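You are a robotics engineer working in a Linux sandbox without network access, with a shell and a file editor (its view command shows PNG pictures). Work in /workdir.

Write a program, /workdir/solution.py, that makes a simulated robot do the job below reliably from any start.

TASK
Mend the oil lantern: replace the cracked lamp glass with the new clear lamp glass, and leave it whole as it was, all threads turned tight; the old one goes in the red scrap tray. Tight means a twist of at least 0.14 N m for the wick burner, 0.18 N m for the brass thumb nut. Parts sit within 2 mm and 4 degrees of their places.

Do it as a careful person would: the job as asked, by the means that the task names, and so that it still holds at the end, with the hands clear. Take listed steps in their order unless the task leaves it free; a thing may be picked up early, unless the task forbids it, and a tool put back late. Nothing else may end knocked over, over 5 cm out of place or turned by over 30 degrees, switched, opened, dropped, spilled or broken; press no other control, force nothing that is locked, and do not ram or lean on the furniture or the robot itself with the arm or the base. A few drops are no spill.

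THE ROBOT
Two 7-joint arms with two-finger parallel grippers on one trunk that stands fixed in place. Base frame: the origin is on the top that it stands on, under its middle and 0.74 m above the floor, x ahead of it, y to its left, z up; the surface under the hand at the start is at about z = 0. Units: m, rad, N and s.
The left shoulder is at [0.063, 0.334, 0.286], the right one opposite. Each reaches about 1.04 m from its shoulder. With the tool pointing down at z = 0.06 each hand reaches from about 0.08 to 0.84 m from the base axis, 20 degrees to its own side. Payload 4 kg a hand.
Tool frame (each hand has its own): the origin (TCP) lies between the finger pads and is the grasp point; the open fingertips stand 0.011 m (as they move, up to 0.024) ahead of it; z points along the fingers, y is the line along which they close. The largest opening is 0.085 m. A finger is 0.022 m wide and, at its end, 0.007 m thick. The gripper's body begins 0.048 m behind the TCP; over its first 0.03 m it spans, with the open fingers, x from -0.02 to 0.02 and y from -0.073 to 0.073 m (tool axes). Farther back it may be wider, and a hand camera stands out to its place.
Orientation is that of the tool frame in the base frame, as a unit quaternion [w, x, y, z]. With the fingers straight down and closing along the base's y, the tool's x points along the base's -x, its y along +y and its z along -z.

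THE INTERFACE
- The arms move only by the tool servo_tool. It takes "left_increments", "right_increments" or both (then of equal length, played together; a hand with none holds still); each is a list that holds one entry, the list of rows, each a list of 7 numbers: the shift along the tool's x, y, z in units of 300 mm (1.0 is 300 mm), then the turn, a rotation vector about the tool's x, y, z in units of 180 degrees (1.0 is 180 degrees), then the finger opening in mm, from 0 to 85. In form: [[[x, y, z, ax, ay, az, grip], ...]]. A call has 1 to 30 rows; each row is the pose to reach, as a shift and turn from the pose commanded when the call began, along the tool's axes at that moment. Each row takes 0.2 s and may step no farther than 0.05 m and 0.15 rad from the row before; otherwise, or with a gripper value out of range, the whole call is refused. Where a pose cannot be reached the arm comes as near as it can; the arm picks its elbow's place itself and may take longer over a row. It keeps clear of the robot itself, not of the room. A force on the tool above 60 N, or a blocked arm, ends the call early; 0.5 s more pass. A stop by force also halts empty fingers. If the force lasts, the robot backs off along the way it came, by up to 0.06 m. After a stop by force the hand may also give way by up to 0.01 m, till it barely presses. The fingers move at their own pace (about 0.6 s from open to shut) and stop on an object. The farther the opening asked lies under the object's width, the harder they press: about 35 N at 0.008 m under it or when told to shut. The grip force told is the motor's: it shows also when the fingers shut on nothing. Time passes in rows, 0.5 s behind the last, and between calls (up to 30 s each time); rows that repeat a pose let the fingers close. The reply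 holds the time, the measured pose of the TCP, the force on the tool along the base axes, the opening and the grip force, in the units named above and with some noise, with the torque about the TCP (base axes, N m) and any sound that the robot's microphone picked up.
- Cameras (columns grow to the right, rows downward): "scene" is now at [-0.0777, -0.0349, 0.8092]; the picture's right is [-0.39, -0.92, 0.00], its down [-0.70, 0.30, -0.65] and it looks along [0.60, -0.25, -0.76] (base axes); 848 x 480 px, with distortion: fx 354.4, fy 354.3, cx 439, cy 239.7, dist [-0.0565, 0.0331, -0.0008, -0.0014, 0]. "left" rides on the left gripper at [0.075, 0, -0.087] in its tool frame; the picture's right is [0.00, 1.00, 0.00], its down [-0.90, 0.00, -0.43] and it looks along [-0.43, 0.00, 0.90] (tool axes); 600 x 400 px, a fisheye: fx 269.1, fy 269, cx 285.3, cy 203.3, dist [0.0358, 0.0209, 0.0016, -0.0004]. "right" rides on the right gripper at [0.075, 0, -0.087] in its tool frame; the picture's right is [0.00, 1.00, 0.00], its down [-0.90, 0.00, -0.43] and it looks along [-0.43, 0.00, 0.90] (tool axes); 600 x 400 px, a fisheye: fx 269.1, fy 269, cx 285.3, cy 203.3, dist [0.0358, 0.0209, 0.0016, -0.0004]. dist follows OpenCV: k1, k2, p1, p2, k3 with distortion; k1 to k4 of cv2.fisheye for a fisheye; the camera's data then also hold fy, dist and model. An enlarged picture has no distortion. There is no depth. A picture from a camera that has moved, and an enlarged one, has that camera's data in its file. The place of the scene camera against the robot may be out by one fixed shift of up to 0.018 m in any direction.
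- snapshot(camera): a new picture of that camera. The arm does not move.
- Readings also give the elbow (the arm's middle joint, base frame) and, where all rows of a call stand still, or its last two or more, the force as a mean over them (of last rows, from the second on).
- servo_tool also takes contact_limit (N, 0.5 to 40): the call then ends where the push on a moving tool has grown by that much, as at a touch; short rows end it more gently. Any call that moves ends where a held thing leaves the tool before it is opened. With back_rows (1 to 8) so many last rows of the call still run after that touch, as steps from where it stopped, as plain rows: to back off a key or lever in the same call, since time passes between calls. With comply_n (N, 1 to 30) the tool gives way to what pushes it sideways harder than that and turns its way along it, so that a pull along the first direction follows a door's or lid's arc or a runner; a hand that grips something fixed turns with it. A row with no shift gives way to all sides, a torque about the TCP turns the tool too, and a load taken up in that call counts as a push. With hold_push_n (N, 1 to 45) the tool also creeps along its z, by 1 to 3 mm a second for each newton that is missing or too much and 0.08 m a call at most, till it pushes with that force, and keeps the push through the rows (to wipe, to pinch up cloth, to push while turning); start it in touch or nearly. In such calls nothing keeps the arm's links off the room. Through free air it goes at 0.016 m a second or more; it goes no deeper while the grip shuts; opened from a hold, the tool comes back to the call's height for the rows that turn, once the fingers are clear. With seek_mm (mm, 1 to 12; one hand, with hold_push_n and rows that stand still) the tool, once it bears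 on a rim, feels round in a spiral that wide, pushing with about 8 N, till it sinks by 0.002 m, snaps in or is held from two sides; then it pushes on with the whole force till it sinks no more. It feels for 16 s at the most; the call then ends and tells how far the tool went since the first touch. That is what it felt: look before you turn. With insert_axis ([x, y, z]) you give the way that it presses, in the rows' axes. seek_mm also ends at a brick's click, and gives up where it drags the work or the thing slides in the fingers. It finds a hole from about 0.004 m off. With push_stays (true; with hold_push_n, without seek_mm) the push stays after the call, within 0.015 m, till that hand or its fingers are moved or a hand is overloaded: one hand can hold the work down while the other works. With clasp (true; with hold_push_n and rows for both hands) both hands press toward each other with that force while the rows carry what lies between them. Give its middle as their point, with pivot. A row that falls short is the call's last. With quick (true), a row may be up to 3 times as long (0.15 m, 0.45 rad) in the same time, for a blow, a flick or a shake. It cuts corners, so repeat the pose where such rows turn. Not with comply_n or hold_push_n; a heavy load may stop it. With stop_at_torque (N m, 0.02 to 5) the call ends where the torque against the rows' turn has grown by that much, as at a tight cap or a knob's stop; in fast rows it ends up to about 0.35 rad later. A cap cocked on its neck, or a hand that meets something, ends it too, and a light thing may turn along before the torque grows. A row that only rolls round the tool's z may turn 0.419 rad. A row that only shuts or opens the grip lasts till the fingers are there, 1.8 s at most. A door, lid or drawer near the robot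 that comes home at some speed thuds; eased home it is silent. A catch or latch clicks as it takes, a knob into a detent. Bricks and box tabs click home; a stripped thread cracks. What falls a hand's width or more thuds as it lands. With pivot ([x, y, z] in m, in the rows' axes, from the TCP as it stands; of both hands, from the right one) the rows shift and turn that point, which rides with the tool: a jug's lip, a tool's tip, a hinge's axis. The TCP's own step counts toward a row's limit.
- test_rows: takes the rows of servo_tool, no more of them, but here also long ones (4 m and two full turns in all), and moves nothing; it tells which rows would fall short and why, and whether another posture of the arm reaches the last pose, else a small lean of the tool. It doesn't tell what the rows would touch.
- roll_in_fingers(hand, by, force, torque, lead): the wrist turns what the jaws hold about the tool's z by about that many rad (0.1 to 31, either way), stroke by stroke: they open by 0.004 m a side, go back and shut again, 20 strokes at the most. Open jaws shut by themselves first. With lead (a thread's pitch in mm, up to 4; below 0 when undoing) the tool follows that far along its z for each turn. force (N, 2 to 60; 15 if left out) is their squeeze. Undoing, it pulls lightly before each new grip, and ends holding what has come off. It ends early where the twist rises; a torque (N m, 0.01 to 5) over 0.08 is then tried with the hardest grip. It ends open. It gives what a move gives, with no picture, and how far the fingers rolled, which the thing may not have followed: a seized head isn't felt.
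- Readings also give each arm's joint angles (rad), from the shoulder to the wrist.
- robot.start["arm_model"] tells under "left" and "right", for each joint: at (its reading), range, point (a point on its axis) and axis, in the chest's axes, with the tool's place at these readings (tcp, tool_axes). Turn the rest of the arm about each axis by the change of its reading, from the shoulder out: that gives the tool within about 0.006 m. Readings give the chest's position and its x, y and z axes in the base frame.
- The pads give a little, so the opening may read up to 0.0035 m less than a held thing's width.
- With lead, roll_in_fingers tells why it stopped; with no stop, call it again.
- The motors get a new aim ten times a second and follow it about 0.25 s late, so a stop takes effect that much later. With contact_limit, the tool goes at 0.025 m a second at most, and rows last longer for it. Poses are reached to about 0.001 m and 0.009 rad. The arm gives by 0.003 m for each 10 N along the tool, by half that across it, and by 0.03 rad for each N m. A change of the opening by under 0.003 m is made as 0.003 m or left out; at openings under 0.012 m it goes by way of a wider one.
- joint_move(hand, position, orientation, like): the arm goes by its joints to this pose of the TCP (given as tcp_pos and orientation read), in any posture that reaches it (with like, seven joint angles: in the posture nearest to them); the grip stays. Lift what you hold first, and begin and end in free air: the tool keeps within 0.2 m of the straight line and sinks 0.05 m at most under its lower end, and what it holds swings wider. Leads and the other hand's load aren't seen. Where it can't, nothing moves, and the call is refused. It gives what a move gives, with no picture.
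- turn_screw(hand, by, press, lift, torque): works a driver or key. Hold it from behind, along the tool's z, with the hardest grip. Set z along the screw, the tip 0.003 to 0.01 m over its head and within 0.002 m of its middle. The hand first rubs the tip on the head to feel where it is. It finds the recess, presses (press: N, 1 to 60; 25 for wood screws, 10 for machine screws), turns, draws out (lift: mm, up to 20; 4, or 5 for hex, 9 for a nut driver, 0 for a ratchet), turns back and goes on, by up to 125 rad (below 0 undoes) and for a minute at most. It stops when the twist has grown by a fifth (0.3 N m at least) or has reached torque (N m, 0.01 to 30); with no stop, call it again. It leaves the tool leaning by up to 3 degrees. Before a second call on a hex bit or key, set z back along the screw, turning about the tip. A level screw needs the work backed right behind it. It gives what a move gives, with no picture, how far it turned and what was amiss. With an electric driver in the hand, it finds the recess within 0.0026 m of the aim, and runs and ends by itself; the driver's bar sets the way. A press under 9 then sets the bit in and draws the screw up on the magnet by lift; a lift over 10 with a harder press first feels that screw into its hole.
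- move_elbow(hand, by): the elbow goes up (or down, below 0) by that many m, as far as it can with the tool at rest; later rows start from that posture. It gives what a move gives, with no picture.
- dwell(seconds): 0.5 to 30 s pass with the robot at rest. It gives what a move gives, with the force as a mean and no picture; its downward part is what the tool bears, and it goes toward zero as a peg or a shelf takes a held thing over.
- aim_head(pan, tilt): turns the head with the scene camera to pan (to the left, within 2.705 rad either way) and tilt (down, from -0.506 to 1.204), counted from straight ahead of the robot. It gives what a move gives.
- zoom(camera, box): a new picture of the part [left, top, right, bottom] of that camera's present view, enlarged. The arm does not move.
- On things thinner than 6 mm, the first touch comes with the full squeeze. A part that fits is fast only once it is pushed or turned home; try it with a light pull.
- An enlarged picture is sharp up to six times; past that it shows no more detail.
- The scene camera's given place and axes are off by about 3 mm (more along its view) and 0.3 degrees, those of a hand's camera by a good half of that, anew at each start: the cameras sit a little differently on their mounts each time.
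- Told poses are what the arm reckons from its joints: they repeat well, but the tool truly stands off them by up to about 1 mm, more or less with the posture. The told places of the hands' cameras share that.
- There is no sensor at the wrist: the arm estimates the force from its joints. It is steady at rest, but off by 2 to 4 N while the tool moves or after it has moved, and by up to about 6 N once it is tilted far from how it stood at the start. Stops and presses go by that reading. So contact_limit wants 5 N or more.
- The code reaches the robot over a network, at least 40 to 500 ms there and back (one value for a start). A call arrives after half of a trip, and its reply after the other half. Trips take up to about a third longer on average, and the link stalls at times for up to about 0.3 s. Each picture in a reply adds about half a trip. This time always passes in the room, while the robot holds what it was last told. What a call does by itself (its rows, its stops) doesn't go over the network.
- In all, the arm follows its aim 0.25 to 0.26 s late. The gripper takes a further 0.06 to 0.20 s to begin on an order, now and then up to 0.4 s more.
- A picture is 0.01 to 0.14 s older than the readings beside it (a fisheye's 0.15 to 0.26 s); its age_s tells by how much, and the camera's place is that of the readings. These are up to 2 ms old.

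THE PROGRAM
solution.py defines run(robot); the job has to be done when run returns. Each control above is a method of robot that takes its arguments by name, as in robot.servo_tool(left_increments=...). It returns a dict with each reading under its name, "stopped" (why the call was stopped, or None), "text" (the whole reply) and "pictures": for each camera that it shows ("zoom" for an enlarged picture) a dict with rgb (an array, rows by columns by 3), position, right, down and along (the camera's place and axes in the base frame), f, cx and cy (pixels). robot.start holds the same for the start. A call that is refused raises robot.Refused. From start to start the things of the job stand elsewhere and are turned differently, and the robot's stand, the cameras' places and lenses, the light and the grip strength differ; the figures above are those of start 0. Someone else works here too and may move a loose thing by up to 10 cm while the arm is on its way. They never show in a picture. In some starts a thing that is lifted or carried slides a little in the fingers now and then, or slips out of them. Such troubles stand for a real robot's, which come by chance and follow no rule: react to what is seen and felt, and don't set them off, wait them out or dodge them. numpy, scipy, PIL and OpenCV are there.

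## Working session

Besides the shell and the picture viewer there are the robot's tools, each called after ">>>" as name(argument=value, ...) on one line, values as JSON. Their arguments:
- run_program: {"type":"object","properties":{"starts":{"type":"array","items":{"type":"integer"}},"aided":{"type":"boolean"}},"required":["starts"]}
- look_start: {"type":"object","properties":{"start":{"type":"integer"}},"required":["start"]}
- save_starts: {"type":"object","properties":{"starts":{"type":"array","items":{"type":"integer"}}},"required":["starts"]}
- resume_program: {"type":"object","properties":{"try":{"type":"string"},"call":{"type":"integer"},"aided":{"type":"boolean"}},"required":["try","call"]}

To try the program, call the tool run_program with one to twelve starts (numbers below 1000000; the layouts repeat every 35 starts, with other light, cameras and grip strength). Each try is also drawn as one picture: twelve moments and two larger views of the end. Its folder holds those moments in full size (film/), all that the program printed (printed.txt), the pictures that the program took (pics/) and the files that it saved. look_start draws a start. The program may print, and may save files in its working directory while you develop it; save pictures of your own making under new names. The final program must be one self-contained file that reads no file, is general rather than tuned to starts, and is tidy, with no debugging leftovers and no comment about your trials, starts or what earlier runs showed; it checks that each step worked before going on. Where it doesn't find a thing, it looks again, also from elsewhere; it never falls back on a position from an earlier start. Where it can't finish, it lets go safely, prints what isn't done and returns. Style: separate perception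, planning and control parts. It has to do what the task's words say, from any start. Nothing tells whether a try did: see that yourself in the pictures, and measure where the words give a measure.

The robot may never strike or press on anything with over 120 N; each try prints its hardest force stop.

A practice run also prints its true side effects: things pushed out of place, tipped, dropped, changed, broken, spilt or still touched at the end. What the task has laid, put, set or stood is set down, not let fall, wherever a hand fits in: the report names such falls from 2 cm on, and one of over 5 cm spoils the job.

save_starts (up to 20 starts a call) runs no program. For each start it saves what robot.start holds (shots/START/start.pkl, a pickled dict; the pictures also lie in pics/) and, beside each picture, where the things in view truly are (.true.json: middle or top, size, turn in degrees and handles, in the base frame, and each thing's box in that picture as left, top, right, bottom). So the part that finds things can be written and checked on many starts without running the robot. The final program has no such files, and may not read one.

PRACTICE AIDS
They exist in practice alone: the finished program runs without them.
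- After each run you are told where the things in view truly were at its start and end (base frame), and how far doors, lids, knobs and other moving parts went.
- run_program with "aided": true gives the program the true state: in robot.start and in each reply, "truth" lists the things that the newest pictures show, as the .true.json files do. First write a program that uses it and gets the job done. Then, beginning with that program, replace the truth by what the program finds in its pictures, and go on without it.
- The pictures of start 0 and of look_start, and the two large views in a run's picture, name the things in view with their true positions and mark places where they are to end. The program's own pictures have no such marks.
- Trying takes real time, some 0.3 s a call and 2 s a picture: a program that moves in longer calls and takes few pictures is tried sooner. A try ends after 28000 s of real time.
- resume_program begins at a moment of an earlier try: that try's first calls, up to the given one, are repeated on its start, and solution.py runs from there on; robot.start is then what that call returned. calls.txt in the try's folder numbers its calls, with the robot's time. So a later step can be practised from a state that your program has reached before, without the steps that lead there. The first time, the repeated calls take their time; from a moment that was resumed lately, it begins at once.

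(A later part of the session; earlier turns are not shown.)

```bash
cd /workdir; cat > mont.py <<'E'
import sys,cv2,numpy as np
def mont(files,out,cols=3,scale=1.0,labels=None):
    ims=[cv2.imread(f) if isinstance(f,str) else f for f in files]
    ims=[cv2.resize(i,None,fx=scale,fy=scale,interpolation=cv2.INTER_AREA if scale<1 else cv2.INTER_CUBIC) for i in ims]
    h=max(i.shape[0] for i in ims); w=max(i.shape[1] for i in ims)
    rows=(len(ims)+cols-1)//cols
    M=np.zeros((rows*h,cols*w,3),np.uint8)
    for k,i in enumerate(ims):
        M[k//cols*h:k//cols*h+i.shape[0],k%cols*w:k%cols*w+i.shape[1]]=i
        lab=labels[k] if labels else (files[k][-28:] if isinstance(files[k],str) else str(k))
        cv2.putText(M,lab,(k%cols*w+3,k//cols*h+14),cv2.FONT_HERSHEY_SIMPLEX,0.45,(0,255,0),1)
    cv2.imwrite(out,M)
if __name__=='__main__':
    mont(sys.argv[4:],sys.argv[1],int(sys.argv[2]),float(sys.argv[3]))
E
mkdir -p v; python3 mont.py v/m.png 2 1 shots/{0,7,14,17,24,32}/pics/000_scene.png
```

```text
(no output)
```

View /workdir/v/m.png

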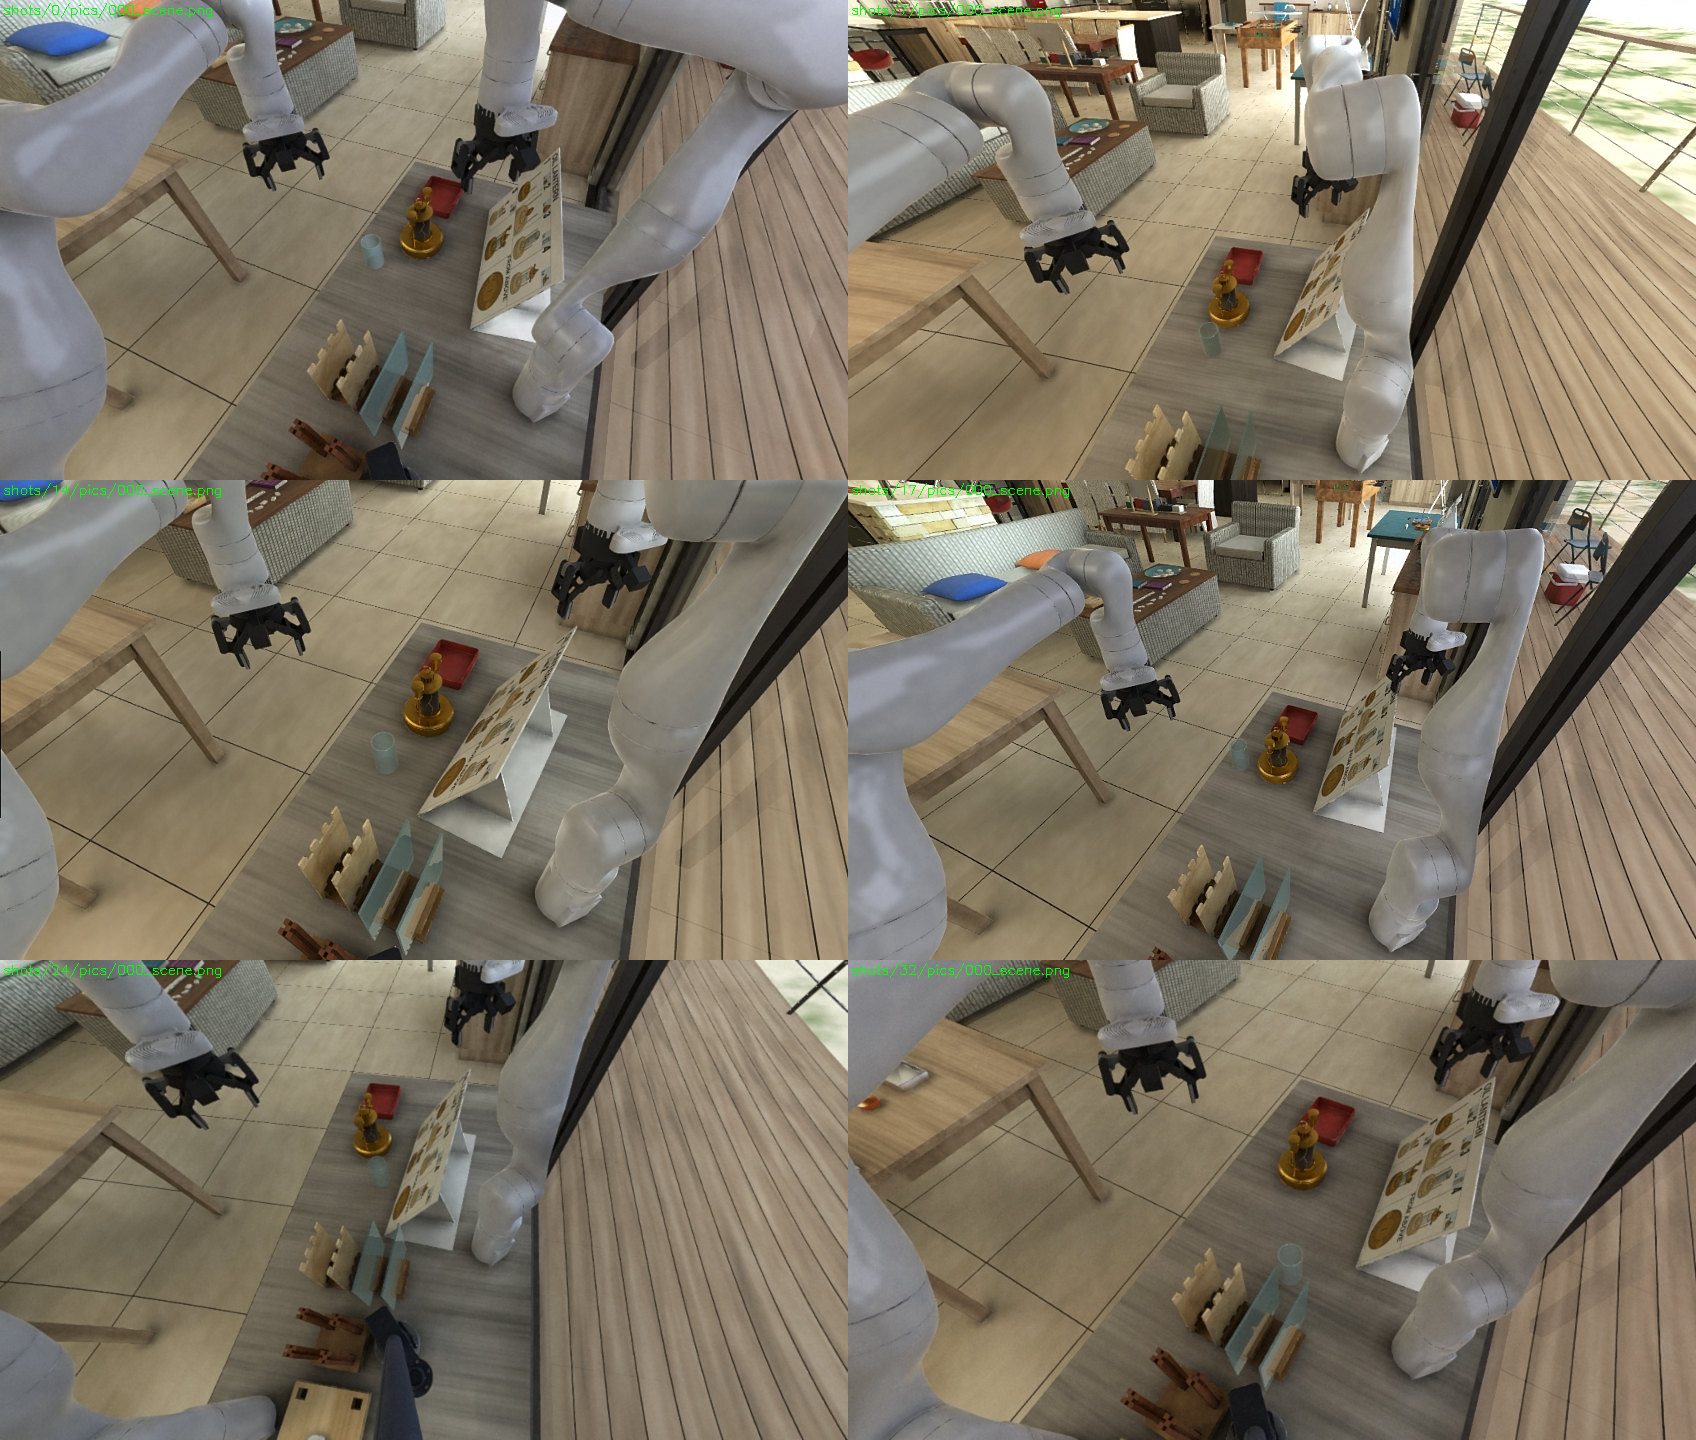

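```bash
cd /workdir; mkdir -p dev; cat > dev/lib.py <<'E'
import numpy as np, cv2, pickle
from scipy.spatial.transform import Rotation as Rot

def quat_to_R(q): return Rot.from_quat([q[1],q[2],q[3],q[0]]).as_matrix()
def R_to_quat(R):
    x,y,z,w=Rot.from_matrix(R).as_quat(); return [float(w),float(x),float(y),float(z)]
def down(yaw, pitch=0.0):
    """yaw: heading (from the camera to the fingers); pitch leans the fingers toward the heading"""
    R0=np.array([[-1,0,0],[0,1,0],[0,0,-1.]])
    return Rot.from_euler('z',yaw).as_matrix()@Rot.from_euler('y',-pitch).as_matrix()@R0
class Arm:
    def __init__(s,robot,side,state):
        s.robot=robot; s.side=side; s.state=state; s.grip=85.
    @property
    def last(s): return s.state['last']
    @property
    def p(s): return np.array(s.last[s.side+'_tcp_pos'])
    @property
    def R(s): return quat_to_R(s.last[s.side+'_orientation'])
    def get(s,k): return s.last[s.side+'_'+k]
    def call(s,name,**kw):
        r=getattr(s.robot,name)(**kw)
        s.state['last']={**s.state['last'],**r}
        return r
    def rows(s,p,R,step=0.04,turn=0.13,grip=None,hold=0):
        p0,R0=s.p,s.R
        if R is None: R=R0
        d=R0.T@(np.array(p)-p0); rv=Rot.from_matrix(R0.T@R).as_rotvec()
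        n=int(max(1,np.ceil(np.linalg.norm(d)/step),np.ceil(np.linalg.norm(rv)/turn)))
        g=s.grip if grip is None else grip
        rows=[[*(d*k/n/0.3),*(rv*k/n/np.pi),g] for k in range(1,n+1)]
        rows+= [rows[-1]]*hold
        return [[float(x) for x in r] for r in rows]
    def move(s,p,R=None,step=0.04,turn=0.13,grip=None,hold=0,**kw):
        if grip is not None: s.grip=grip
        if R is None: R=s.R
        while True:
            rows=s.rows(p,R,step,turn,hold=hold)
            r=s.call('servo_tool',**{s.side+'_increments':[rows[:30]]},**kw)
            if r['stopped'] or len(rows)<=30: return r
    def fingers(s,g,n=1):
        s.grip=g
        return s.call('servo_tool',**{s.side+'_increments':[[[0,0,0,0,0,0,g]]*n]})
    def show(s,tag=''):
        print(tag,s.side,'t',s.last['time_s'],'p',s.p,'q',s.get('orientation'),'F',s.get('ft_force'),'M',s.get('moment'),'open',s.get('opening'),'gf',s.get('grip_force'),'J',s.get('joint angles'),'stop',s.last['stopped'])
def arms(robot):
    st={'last':robot.start}
    return Arm(robot,'left',st),Arm(robot,'right',st)
def keep(name,pic):
    pickle.dump(pic,open(name+'.pkl','wb')); cv2.imwrite(name+'.png',pic['rgb'][:,:,::-1])
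E
cat > dev/e1.py <<'E'
def run(robot):
    L,R=arms(robot)
    print(dir(robot))
    r=R.call('zoom',camera='right',box=[70,0,330,300]); keep('z0',r['pictures']['zoom']); print({k:(v if k!='rgb' else v.shape) for k,v in r['pictures']['zoom'].items()})
    r=L.call('zoom',camera='left',box=[40,90,240,270]); keep('z1',r['pictures']['zoom'])
    r=L.call('zoom',camera='scene',box=[350,160,480,280]); keep('z2',r['pictures']['zoom'])
    # leaflet
    r=R.move([0.30,-0.40,0.50],down(0)); print(r['text']); print(r.keys(), r['pictures'].keys())
    r=L.move([0.52,-0.20,0.36],down(np.radians(-125),0.35)); L.show()
    r=L.call('snapshot',camera='left'); keep('l0',r['pictures']['left'])
    r=L.call('zoom',camera='left',box=[120,20,480,260]); keep('z3',r['pictures']['zoom'])
    r=L.move([0.65,-0.13,0.30],down(np.radians(-135),0.5)); L.show()
    r=L.move([0.68,-0.14,0.14],down(np.radians(-135),0.95)); L.show()
    r=L.call('snapshot',camera='left'); keep('l1',r['pictures']['left'])
    r=L.call('zoom',camera='left',box=[170,100,410,340]); keep('z4',r['pictures']['zoom'])
E
cat dev/lib.py dev/e1.py > solution.py
```

```text
(no output)
```

>>> run_program(starts=[0], aided=true)

```text
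start 0: the program ran to its end; ended at 8 s after 11 calls; force stops 0; side effects: none; picture: runs/004_start0/film.png
truly, at the start (base frame, m): clear lamp glass middle [0.542, -0.116, 0.045], turned 154.0 degrees; lantern hood middle [0.559, -0.262, 0.149], turned 135.0 degrees; brass thumb nut middle [0.593, -0.296, 0.147], turned 135.0 degrees; brass thumb nut middle [0.524, -0.227, 0.147], turned 135.0 degrees; cracked lamp glass middle [0.559, -0.262, 0.081], turned 135.0 degrees; red scrap tray top [0.707, -0.382, 0.004], turned 135.0 degrees; lantern leaflet middle [0.372, -0.468, 0.133], turned 145.0 degrees; notched end panel middle [0.258, 0.039, 0.092], turned 135.0 degrees; notched end panel middle [0.216, -0.003, 0.092], turned 135.0 degrees; lantern tank middle [0.559, -0.262, 0.071], turned 135.0 degrees; clear wide panel middle [0.131, -0.088, 0.092], turned 135.0 degrees; clear wide panel middle [0.173, -0.046, 0.092], turned 135.0 degrees
truly, at the end (base frame, m): clear lamp glass middle [0.542, -0.116, 0.045], turned 154.0 degrees; lantern hood middle [0.559, -0.262, 0.149], turned 135.0 degrees; brass thumb nut middle [0.593, -0.296, 0.147], turned 135.0 degrees; brass thumb nut middle [0.524, -0.227, 0.147], turned 135.0 degrees; cracked lamp glass middle [0.559, -0.262, 0.081], turned 135.0 degrees; red scrap tray top [0.707, -0.382, 0.004], turned 135.0 degrees; lantern tank middle [0.559, -0.262, 0.071], turned 135.0 degrees; notched end panel middle [0.258, 0.039, 0.092], turned 135.0 degrees; notched end panel middle [0.216, -0.003, 0.092], turned 135.0 degrees; lantern leaflet middle [0.372, -0.468, 0.133], turned 145.0 degrees; clear wide panel middle [0.173, -0.046, 0.092], turned 135.0 degrees
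, '__eq__', '__firstlineno__', '__format__', '__ge__', '__getattr__', '__getattribute__', '__getstate__', '__gt__', '__hash__', '__init__', '__init_subclass__', '__le__', '__lt__', '__module__', '__ne__', '__new__', '__reduce__', '__reduce_ex__', '__repr__', '__setattr__', '__sizeof__', '__static_attributes__', '__str__', '__subclasshook__', '__weakref__', '_answer', '_n', 'start']
{'position': array([ 0.257 , -0.3167,  0.4804]), 'right': array([0.0027, 1.    , 0.001 ]), 'down': array([ 0.9029, -0.0029,  0.4298]), 'along': array([ 4.298e-01, -2.000e-04, -9.030e-01]), 'f': 370.6, 'cx': 489.3, 'cy': 428.2, 'age_s': 0.172, 'rgb': (600, 600, 3)}
time_s: 1.8
left_tcp_pos: [0.5433, 0.0037, 0.3362]
left_orientation: [0.0, -0.002, 1.0, 0.0]
left_ft_force: [-0.1, 0.1, 0.1]
left_moment: [0.01, -0.03, 0.02]
left_opening: 0.0852
left_grip_force: 0.0
left_joint angles: [0.585, 0.7, -0.016, 0.75, 0.01, 1.691, 2.541]
left_elbow: [0.289, 0.1851, 0.608]
right_tcp_pos: [0.2998, -0.4002, 0.5006]
right_orientation: [0.001, 0.002, 1.0, 0.002]
right_ft_force: [-0.5, 0.9, -1.2]
right_moment: [-0.09, -0.09, -0.04]
right_opening: 0.0852
right_grip_force: 0.0
right_joint angles: [1.466, -0.478, 0.906, 1.36, 0.417, 2.051, 2.721]
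right_elbow: [0.0478, -0.5189, 0.662]
right joints allow a turn about the tool's z of: [6.283, -0.349]
chest position: [-0.0001, -0.0, 0.2858]
chest axes: [[1.0, 0.0, 0.0], [0.0, 1.0, 0.0], [0.0, 0.0, 1.0]]
head pan, tilt: [-0.401, 0.86]
dict_keys(['stopped', 'text', 'time_s', 'left_tcp_pos', 'left_orientation', 'left_ft_force', 'left_moment', 'left_opening', 'left_grip_force', 'left_joint angles', 'left_elbow', 'right_tcp_pos', 'right_orientation', 'right_ft_force', 'right_moment', 'right_opening', 'right_grip_force', 'right_joint angles', 'right_elbow', "right joints allow a turn about the tool's z of", 'chest position', 'chest axes', 'head pan, tilt', 'truth', 'pictures']) dict_keys([])
 left t 5.3 p [ 0.5325 -0.0949  0.3479] q [0.046, 0.497, 0.862, -0.088] F [0.8, 2.4, 1.7] M [-0.44, 0.17, 0.06] open 0.0852 gf 0.1 J [0.4, 1.112, -1.911, 0.595, 1.459, 1.96, 3.063] stop None
 left t 6.7 p [ 0.536  -0.0977  0.3462] q [0.067, 0.511, 0.851, -0.103] F [-0.2, 1.4, 1.3] M [-0.34, 0.34, 0.16] open 0.0852 gf 0.1 J [0.414, 1.213, -2.265, 0.681, 1.785, 2.051, 3.056] stop None
 left t 7.5 p [ 0.5384 -0.0975  0.3438] q [0.068, 0.514, 0.848, -0.11] F [2.0, 1.8, -0.1] M [-0.41, 0.34, 0.02] open 0.0852 gf 0.0 J [0.386, 1.204, -2.199, 0.689, 1.698, 2.009, 3.06] stop None
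```

```bash
cd /workdir; ls runs/004_start0 runs/004_start0/*; cat runs/004_start0/calls.txt; D=runs/004_start0; python3 mont.py v/m.png 3 1 $D/z0.png $D/z1.png $D/z2.png $D/z3.png $D/l0.png $D/z4.png
```

```text
runs/004_start0/calls.txt
runs/004_start0/film.png
runs/004_start0/l0.pkl
runs/004_start0/l0.png
runs/004_start0/l1.pkl
runs/004_start0/l1.png
runs/004_start0/printed.txt
runs/004_start0/solution.py
runs/004_start0/z0.pkl
runs/004_start0/z0.png
runs/004_start0/z1.pkl
runs/004_start0/z1.png
runs/004_start0/z2.pkl
runs/004_start0/z2.png
runs/004_start0/z3.pkl
runs/004_start0/z3.png
runs/004_start0/z4.pkl
runs/004_start0/z4.png

runs/004_start0:
calls.txt
film
film.png
l0.pkl
l0.png
l1.pkl
l1.png
pics
printed.txt
solution.py
z0.pkl
z0.png
z1.pkl
z1.png
z2.pkl
z2.png
z3.pkl
z3.png
z4.pkl
z4.png

runs/004_start0/film:
00_0s.png
01_0s.png
02_0s.png
03_5s.png
04_5s.png
05_5s.png
06_5s.png
07_5s.png
08_5s.png
09_8s.png
10_8s.png
11_8s.png

runs/004_start0/pics:
000_left.json
000_left.png
000_right.json
000_right.png
000_scene.json
000_scene.png
001_zoom.json
001_zoom.png
002_zoom.json
002_zoom.png
003_zoom.json
003_zoom.png
007_left.json
007_left.png
008_zoom.json
008_zoom.png
011_left.json
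011_left.png
012_zoom.json
012_zoom.png
1 0.1 s zoom
2 0.2 s zoom
3 0.3 s zoom
4 1.8 s servo_tool
5 5.3 s servo_tool
6 5.4 s snapshot
7 5.5 s zoom
8 6.7 s servo_tool
9 7.5 s servo_tool
10 7.5 s snapshot
11 7.7 s zoom
```

View /workdir/v/m.png

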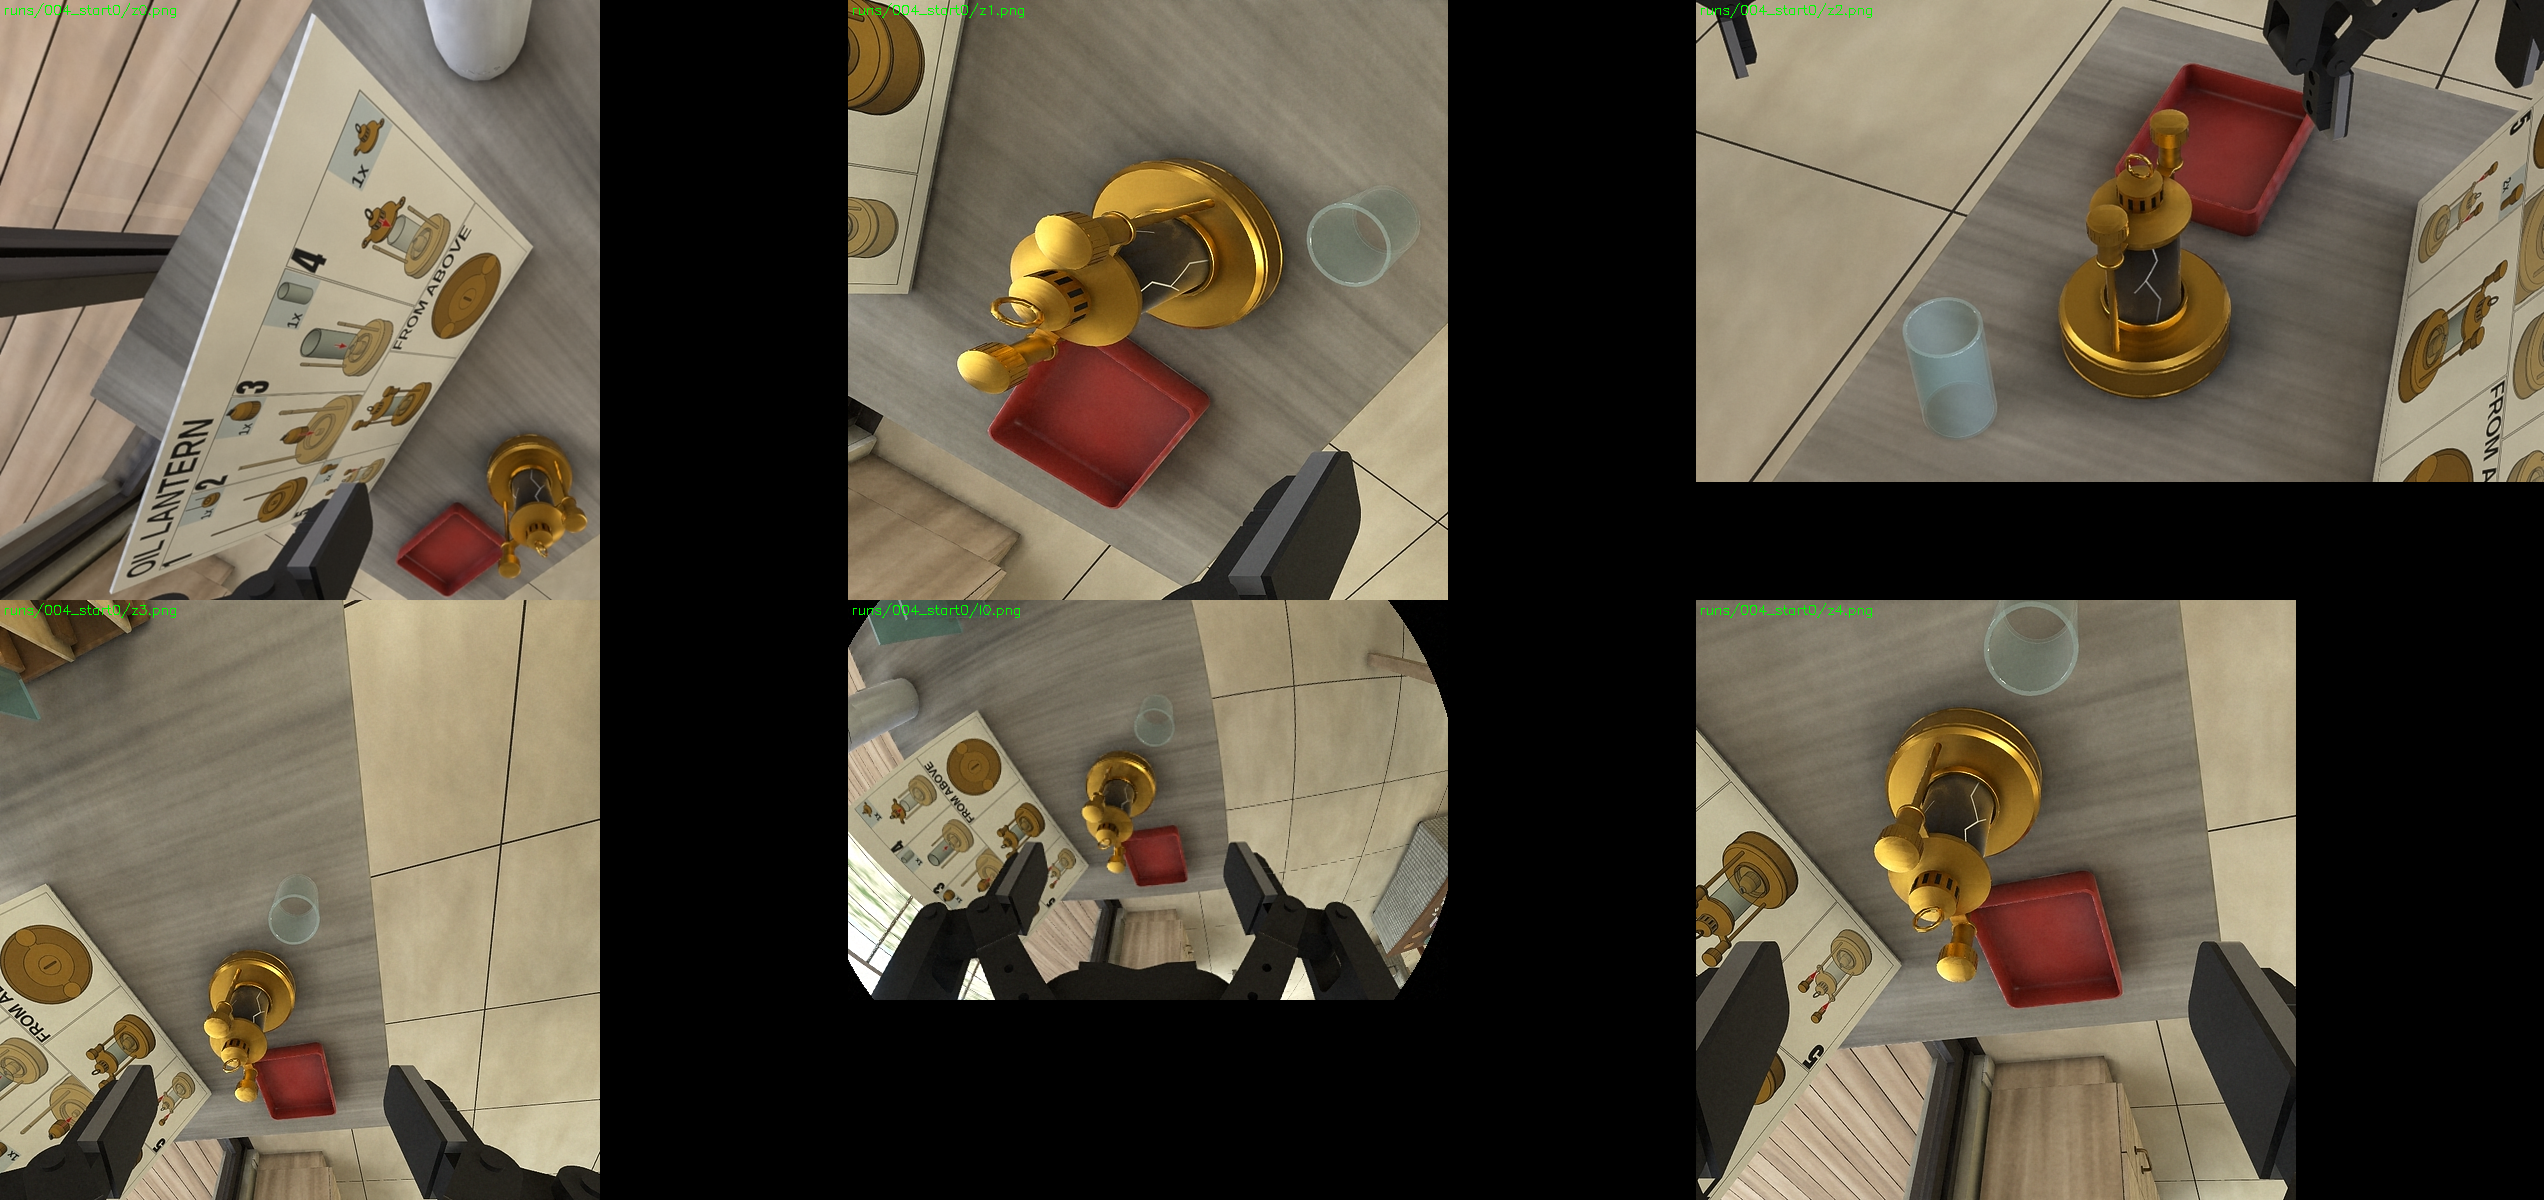

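```bash
cd /workdir; cat >> dev/lib.py <<'E'

class Kin:
    def __init__(s,start,side):
        m=start['arm_model'][side]
        s.at=np.array(m['at']); s.rng=np.array(m['range']); s.pt=np.array(m['point']); s.ax=np.array(m['axis'])
        s.ax/=np.linalg.norm(s.ax,axis=1)[:,None]
        s.tcp=np.array(m['tcp']); s.R0=np.array(m['tool_axes']).T
        s.cp=np.array(start['chest position']); s.cR=np.array(start['chest axes']).T
    def chain(s,q):
        R=s.cR.copy(); t=s.cp.copy(); P=[];A=[]
        for i in range(7):
            P.append(R@s.pt[i]+t); A.append(R@s.ax[i])
            Ri=Rot.from_rotvec(s.ax[i]*(q[i]-s.at[i])).as_matrix()
            t=t+R@(s.pt[i]-Ri@s.pt[i]); R=R@Ri
        return R@s.tcp+t,R@s.R0,np.array(P),np.array(A)
    def ik(s,p,R,q0,margin=0.05,it=150):
        q=np.array(q0,float)
        for _ in range(it):
            t,Rt,P,A=s.chain(q)
            e=np.r_[p-t,0.3*Rot.from_matrix(R@Rt.T).as_rotvec()]
            if np.linalg.norm(e)<2e-4: return q
            J=np.vstack([np.cross(A,t-P).T,0.3*A.T])
            dq=J.T@np.linalg.solve(J@J.T+1e-4*np.eye(6),e)
            dq*=min(1,0.3/np.abs(dq).max())
            q=np.clip(q+dq,s.rng[:,0]+margin,s.rng[:,1]-margin)
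        return None
E
cat > k1.py <<'E'
exec(open('dev/lib.py').read())
np.set_printoptions(precision=3,suppress=True,linewidth=150)
import os
for s in sorted(int(x) for x in os.listdir('shots')):
    st=pickle.load(open(f'shots/{s}/start.pkl','rb'))
    print(s,st['left_joint angles'],st['right_joint angles'],st['right_elbow'])
st=pickle.load(open('shots/0/start.pkl','rb'))
K=Kin(st,'left'); print(K.chain([0.4, 1.112, -1.911, 0.595, 1.459, 1.96, 3.063])[:2], quat_to_R([0.046, 0.497, 0.862, -0.088]))
K=Kin(st,'right')
st=pickle.load(open('shots/1/start.pkl','rb'))
q0=st['right_joint angles']
print(K.chain(q0)[:2], st['right_tcp_pos'])
for yaw in range(-180,180,30):
    q=K.ik(np.array([0.559,-0.262,0.16]),down(np.radians(yaw)),q0)
    print(yaw,q)
E
python3 k1.py
```

```text
0 [0.586, 0.7, -0.016, 0.75, 0.01, 1.691, 2.541] [1.806, -0.555, 1.012, 1.698, 0.471, 1.742, 2.354] [0.119, -0.5389, 0.6457]
1 [0.565, 0.698, -0.051, 0.71, 0.033, 1.731, 2.541] [0.133, 0.164, 0.656, 1.569, -0.099, 1.443, -2.613] [0.1332, -0.3268, 0.7]
2 [0.538, 0.459, -0.18, 1.08, 0.08, 1.609, 2.445] [1.395, -0.44, 0.866, 1.67, 0.339, 1.758, 2.627] [0.0369, -0.5041, 0.6679]
3 [0.552, 0.473, -0.18, 1.03, 0.082, 1.648, 2.433] [-0.058, 0.204, 0.583, 1.447, -0.112, 1.525, -2.505] [0.1481, -0.3411, 0.6971]
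4 [0.522, 0.696, -0.164, 0.813, 0.106, 1.637, 2.499] [0.096, 0.323, 0.754, 1.463, -0.222, 1.442, -2.48] [0.1971, -0.3241, 0.6839]
5 [0.695, 0.82, 0.077, 0.55, -0.058, 1.773, 2.487] [1.859, -0.536, 1.044, 1.635, 0.468, 1.775, 2.361] [0.128, -0.5289, 0.6501]
6 [0.604, 0.782, -0.129, 0.606, 0.093, 1.758, 2.461] [1.41, -0.429, 0.885, 1.663, 0.333, 1.747, 2.63] [0.041, -0.4991, 0.671]
7 [0.592, 0.506, -0.164, 0.909, 0.08, 1.733, 2.419] [0.449, 0.223, 1.079, 1.431, -0.195, 1.6, -2.527] [0.152, -0.295, 0.6949]
8 [0.543, 0.473, -0.192, 0.937, 0.087, 1.738, 2.442] [0.309, 0.487, 1.061, 1.34, -0.421, 1.548, -2.435] [0.2549, -0.2771, 0.6549]
9 [0.438, 0.663, -0.281, 0.773, 0.175, 1.724, 2.505] [0.113, 0.297, 0.812, 1.524, -0.216, 1.412, -2.435] [0.187, -0.323, 0.6869]
10 [0.759, 0.567, 0.051, 0.892, -0.028, 1.684, 2.424] [0.478, 0.23, 1.08, 1.347, -0.202, 1.681, -2.571] [0.154, -0.2911, 0.6939]
11 [0.661, 0.642, -0.293, 0.794, 0.176, 1.721, 2.269] [-0.003, 0.105, 0.494, 1.522, -0.049, 1.527, -2.644] [0.107, -0.336, 0.704]
12 [0.586, 0.499, -0.166, 0.981, 0.08, 1.667, 2.416] [0.461, 0.248, 1.094, 1.393, -0.22, 1.632, -2.538] [0.161, -0.2891, 0.6918]
14 [0.489, 0.66, -0.159, 0.89, 0.098, 1.599, 2.531] [0.012, 0.145, 0.585, 1.496, -0.08, 1.525, -2.569] [0.1251, -0.3361, 0.7019]
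15 [0.635, 0.768, -0.026, 0.672, 0.019, 1.702, 2.491] [-0.021, 0.047, 0.38, 1.721, -0.017, 1.377, -2.738] [0.0819, -0.336, 0.706]
16 [0.668, 0.529, -0.045, 0.824, 0.023, 1.789, 2.44] [0.609, 0.466, 1.3, 1.546, -0.45, 1.471, -2.433] [0.2249, -0.2269, 0.6589]
17 [0.412, 0.653, -0.3, 0.906, 0.182, 1.604, 2.496] [-0.239, 0.333, 0.482, 1.431, -0.154, 1.414, -2.421] [0.1948, -0.3691, 0.6829]
18 [0.613, 0.497, -0.103, 0.873, 0.051, 1.773, 2.447] [-0.173, 0.024, 0.229, 1.707, -0.005, 1.41, -2.74] [0.0709, -0.3371, 0.7059]
19 [0.639, 0.787, -0.068, 0.724, 0.049, 1.632, 2.457] [-0.155, 0.195, 0.469, 1.531, -0.091, 1.438, -2.512] [0.142, -0.3492, 0.698]
20 [0.689, 0.511, 0.003, 0.937, -0.002, 1.691, 2.456] [1.77, -0.574, 0.99, 1.751, 0.476, 1.714, 2.353] [0.1119, -0.5481, 0.642]
21 [0.564, 0.482, -0.164, 0.874, 0.077, 1.789, 2.445] [0.497, 0.426, 1.187, 1.417, -0.393, 1.555, -2.48] [0.2221, -0.2531, 0.6669]
22 [0.59, 0.527, -0.202, 0.911, 0.099, 1.712, 2.386] [-0.159, 0.363, 0.618, 1.4, -0.209, 1.445, -2.368] [0.2101, -0.361, 0.6781]
23 [0.431, 0.675, -0.311, 0.869, 0.192, 1.621, 2.475] [0.525, 0.227, 1.065, 1.466, -0.199, 1.564, -2.613] [0.1511, -0.287, 0.6939]
24 [0.625, 0.483, -0.068, 0.951, 0.033, 1.705, 2.461] [0.009, 0.141, 0.59, 1.492, -0.079, 1.531, -2.562] [0.123, -0.3361, 0.7022]
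25 [0.693, 0.869, -0.035, 0.457, 0.028, 1.813, 2.435] [1.766, -0.538, 1.0, 1.686, 0.452, 1.749, 2.389] [0.109, -0.535, 0.6499]
26 [0.677, 0.845, -0.037, 0.506, 0.028, 1.791, 2.445] [0.546, 0.346, 1.152, 1.459, -0.312, 1.538, -2.55] [0.1911, -0.261, 0.6798]
27 [0.688, 0.52, 0.023, 0.808, -0.01, 1.813, 2.47] [0.332, 0.243, 0.927, 1.543, -0.192, 1.454, -2.538] [0.1629, -0.303, 0.6931]
28 [0.709, 0.62, -0.098, 0.639, 0.061, 1.883, 2.37] [0.387, 0.471, 1.061, 1.407, -0.41, 1.496, -2.485] [0.2451, -0.264, 0.6581]
29 [0.719, 0.597, -0.047, 0.705, 0.028, 1.84, 2.391] [-0.229, 0.007, 0.232, 1.595, -0.003, 1.539, -2.683] [0.063, -0.3359, 0.707]
30 [0.574, 0.49, -0.176, 0.962, 0.084, 1.695, 2.424] [-0.454, 0.0, 0.009, 1.606, 0.0, 1.536, -2.681] [0.058, -0.3351, 0.7068]
31 [0.7, 0.641, -0.19, 0.67, 0.119, 1.836, 2.32] [0.005, 0.117, 0.604, 1.676, -0.068, 1.372, -2.531] [0.1131, -0.3361, 0.703]
32 [0.574, 0.494, -0.169, 0.977, 0.077, 1.676, 2.421] [0.077, 0.131, 0.63, 1.529, -0.077, 1.506, -2.588] [0.1189, -0.3319, 0.7023]
33 [0.66, 0.49, -0.024, 1.028, 0.012, 1.623, 2.461] [0.229, 0.239, 0.862, 1.524, -0.182, 1.463, -2.503] [0.163, -0.3139, 0.6931]
34 [0.744, 0.579, 0.038, 0.745, -0.023, 1.815, 2.424] [1.826, -0.55, 1.023, 1.679, 0.469, 1.751, 2.356] [0.1221, -0.5359, 0.6471]
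(array([ 0.532, -0.096,  0.348]), array([[-0.5  ,  0.866, -0.009],
       [ 0.849,  0.489, -0.199],
       [-0.168, -0.107, -0.98 ]])) [[-0.502  0.865 -0.008]
 [ 0.849  0.49  -0.197]
 [-0.167 -0.106 -0.98 ]]
(array([ 0.405, -0.479,  0.35 ]), array([[-1.   ,  0.   , -0.001],
       [ 0.   ,  1.   , -0.001],
       [ 0.001, -0.001, -1.   ]])) [0.4051, -0.4788, 0.3505]
-180 None
-150 None
-120 None
-90 None
-60 None
-30 [ 0.828  1.003  1.44   1.557 -0.997  1.468 -3.004]
0 [ 0.434  0.624  0.49   1.541 -0.321  1.058 -3.004]
30 [ 0.368  0.61   0.381  1.538 -0.249  1.042 -2.542]
60 [ 0.324  0.603  0.308  1.536 -0.201  1.034 -2.059]
90 [ 0.266  0.597  0.213  1.533 -0.14   1.026 -1.587]
120 [ 0.209  0.594  0.122  1.531 -0.08   1.021 -1.113]
150 [ 0.151  0.595  0.029  1.528 -0.019  1.019 -0.64 ]
```

```bash
cd /workdir; cat >> dev/lib.py <<'E'

def pic_axes(pic): return np.array([pic['right'],pic['down'],pic['along']])
def project(pic,P):
    c=(np.atleast_2d(P)-pic['position'])@pic_axes(pic).T
    x,y=c[:,0]/c[:,2],c[:,1]/c[:,2]
    if 'dist' in pic:
        k=pic['dist']
        if pic['model']=='fisheye':
            r=np.hypot(c[:,0],c[:,1])+1e-12; th=np.arctan2(r,c[:,2]); t2=th*th
            d=th*(1+t2*(k[0]+t2*(k[1]+t2*(k[2]+t2*k[3]))))
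            x,y=d*c[:,0]/r,d*c[:,1]/r
        else:
            r2=x*x+y*y; g=1+r2*(k[0]+r2*(k[1]+r2*k[4]))
            x,y=x*g+2*k[2]*x*y+k[3]*(r2+2*x*x), y*g+k[2]*(r2+2*y*y)+2*k[3]*x*y
    return np.c_[pic['cx']+pic['f']*x,pic['cy']+pic.get('fy',pic['f'])*y]
def hand_cam(arm):
    c=dict(arm.robot.start['pictures'][arm.side]) if not hasattr(arm,'lens') else dict(arm.lens)
    R=arm.R; c['position']=arm.p+R@np.array([0.075,0,-0.087])
    c['right']=R@np.array([0,1.,0]); c['down']=R@np.array([-0.9029,0,-0.4299]); c['along']=R@np.array([-0.4299,0,0.9029])
    return c
def zoom_at(arm,P,radius,name=None):
    c=hand_cam(arm); P=np.array(P); uv=project(c,P)[0]; h=c['f']*radius/np.linalg.norm(P-c['position'])
    box=[max(0,uv[0]-h),max(0,uv[1]-h),min(600,uv[0]+h),min(400,uv[1]+h)]
    r=arm.call('zoom',camera=arm.side,box=[int(b) for b in box]); pic=r['pictures']['zoom']
    if name: keep(name,pic)
    return pic
E
cat > dev/e1.py <<'E'
def run(robot):
    L,R=arms(robot); rad=np.radians
    C=np.array([0.559,-0.262,0])
    r=R.move([0.30,-0.40,0.50],down(0))
    L.move([0.45,0.05,0.35],down(rad(110),0)); L.show()
    L.move([0.60,-0.05,0.25],down(rad(85),-0.9)); L.show()
    L.move([0.61,-0.14,0.15],down(rad(68),-1.45),hold=1); L.show()
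    keep('l0',L.call('snapshot',camera='left')['pictures']['left'])
    zoom_at(L,C+[0,0,0.09],0.11,'z0')
    zoom_at(L,C+[0,0,0.15],0.07,'z1')
    L.move([0.61,-0.14,0.10],down(rad(68),-1.57),hold=1); L.show()
    keep('l1',L.call('snapshot',camera='left')['pictures']['left'])
    zoom_at(L,C+[0,0,0.15],0.07,'z2')
    zoom_at(L,C+[0,0,0.04],0.07,'z3')
    zoom_at(L,[0.372,-0.468,0.133],0.22,'z4')
    L.move([0.60,-0.05,0.25],down(rad(85),-0.9)); L.show()
    L.move([0.52,-0.15,0.25],down(rad(55),-1.2),hold=1); L.show()
    zoom_at(L,[0.372,-0.468,0.133],0.22,'z5')
    
E
cat dev/lib.py dev/e1.py > solution.py
```

```text
(no output)
```

>>> run_program(starts=[0], aided=true)

```text
start 0: the program ran to its end; ended at 16 s after 15 calls; force stops 0; side effects: none; picture: runs/005_start0/film.png
truly, at the start (base frame, m): clear lamp glass middle [0.542, -0.116, 0.045], turned 154.0 degrees; lantern hood middle [0.559, -0.262, 0.149], turned 135.0 degrees; brass thumb nut middle [0.593, -0.296, 0.147], turned 135.0 degrees; brass thumb nut middle [0.524, -0.227, 0.147], turned 135.0 degrees; cracked lamp glass middle [0.559, -0.262, 0.081], turned 135.0 degrees; red scrap tray top [0.707, -0.382, 0.004], turned 135.0 degrees; lantern leaflet middle [0.372, -0.468, 0.133], turned 145.0 degrees; notched end panel middle [0.258, 0.039, 0.092], turned 135.0 degrees; notched end panel middle [0.216, -0.003, 0.092], turned 135.0 degrees; lantern tank middle [0.559, -0.262, 0.071], turned 135.0 degrees; clear wide panel middle [0.131, -0.088, 0.092], turned 135.0 degrees; clear wide panel middle [0.173, -0.046, 0.092], turned 135.0 degrees
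truly, at the end (base frame, m): clear lamp glass middle [0.542, -0.116, 0.045], turned 154.0 degrees; lantern hood middle [0.559, -0.262, 0.149], turned 135.0 degrees; brass thumb nut middle [0.593, -0.296, 0.147], turned 135.0 degrees; brass thumb nut middle [0.524, -0.227, 0.147], turned 135.0 degrees; cracked lamp glass middle [0.559, -0.262, 0.081], turned 135.0 degrees; red scrap tray top [0.707, -0.382, 0.004], turned 135.0 degrees; lantern tank middle [0.559, -0.262, 0.071], turned 135.0 degrees; notched end panel middle [0.258, 0.039, 0.092], turned 135.0 degrees; notched end panel middle [0.216, -0.003, 0.092], turned 135.0 degrees; lantern leaflet middle [0.372, -0.468, 0.133], turned 145.0 degrees; red scrap tray middle [0.707, -0.382, 0.015], turned 135.0 degrees; clear wide panel middle [0.173, -0.046, 0.092], turned 135.0 degrees; clear wide panel middle [0.131, -0.088, 0.092], turned 135.0 degrees
 left t 5.0 p [0.4497 0.0499 0.3501] q [0.0, 0.819, -0.574, 0.001] F [0.3, 1.4, 2.0] M [-0.24, 0.01, 0.05] open 0.0852 gf 0.1 J [0.836, 0.408, 0.353, 1.22, -0.138, 1.534, 0.717] stop None
 left t 7.2 p [ 0.6006 -0.0497  0.2517] q [-0.321, -0.606, 0.666, -0.293] F [1.5, 1.9, 1.1] M [-0.2, 0.26, 0.01] open 0.0852 gf 0.2 J [0.22, 0.785, -0.037, 1.244, -0.965, 1.166, 1.85] stop None
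 left t 9.0 p [ 0.6097 -0.1399  0.1478] q [-0.55, -0.421, 0.618, -0.372] F [1.3, 0.5, 0.1] M [-0.23, 0.18, 0.14] open 0.0852 gf 0.0 J [0.192, 1.454, -0.281, 0.66, -1.15, 1.503, 2.077] stop None
 left t 10.6 p [ 0.6107 -0.1399  0.1016] q [-0.586, -0.395, 0.587, -0.395] F [1.8, 1.6, 3.2] M [-0.21, 0.32, 0.2] open 0.0852 gf 0.1 J [0.201, 1.651, -0.33, 0.461, -1.182, 1.585, 2.084] stop None
 left t 13.7 p [ 0.5994 -0.0506  0.2478] q [-0.319, -0.609, 0.664, -0.294] F [3.0, 1.8, 0.0] M [-0.29, 0.41, -0.05] open 0.0852 gf 0.1 J [0.22, 0.785, -0.042, 1.26, -0.969, 1.148, 1.857] stop None
 left t 15.5 p [ 0.5193 -0.1494  0.2501] q [-0.502, -0.379, 0.733, -0.259] F [1.4, 2.8, 1.2] M [-0.24, 0.05, 0.32] open 0.0852 gf 0.1 J [0.3, 1.126, -0.208, 0.812, -0.972, 1.583, 1.953] stop None
```

```bash
cd /workdir; D=runs/005_start0; python3 mont.py v/m.png 3 1 $D/z[0-5].png
```

```text
(no output)
```

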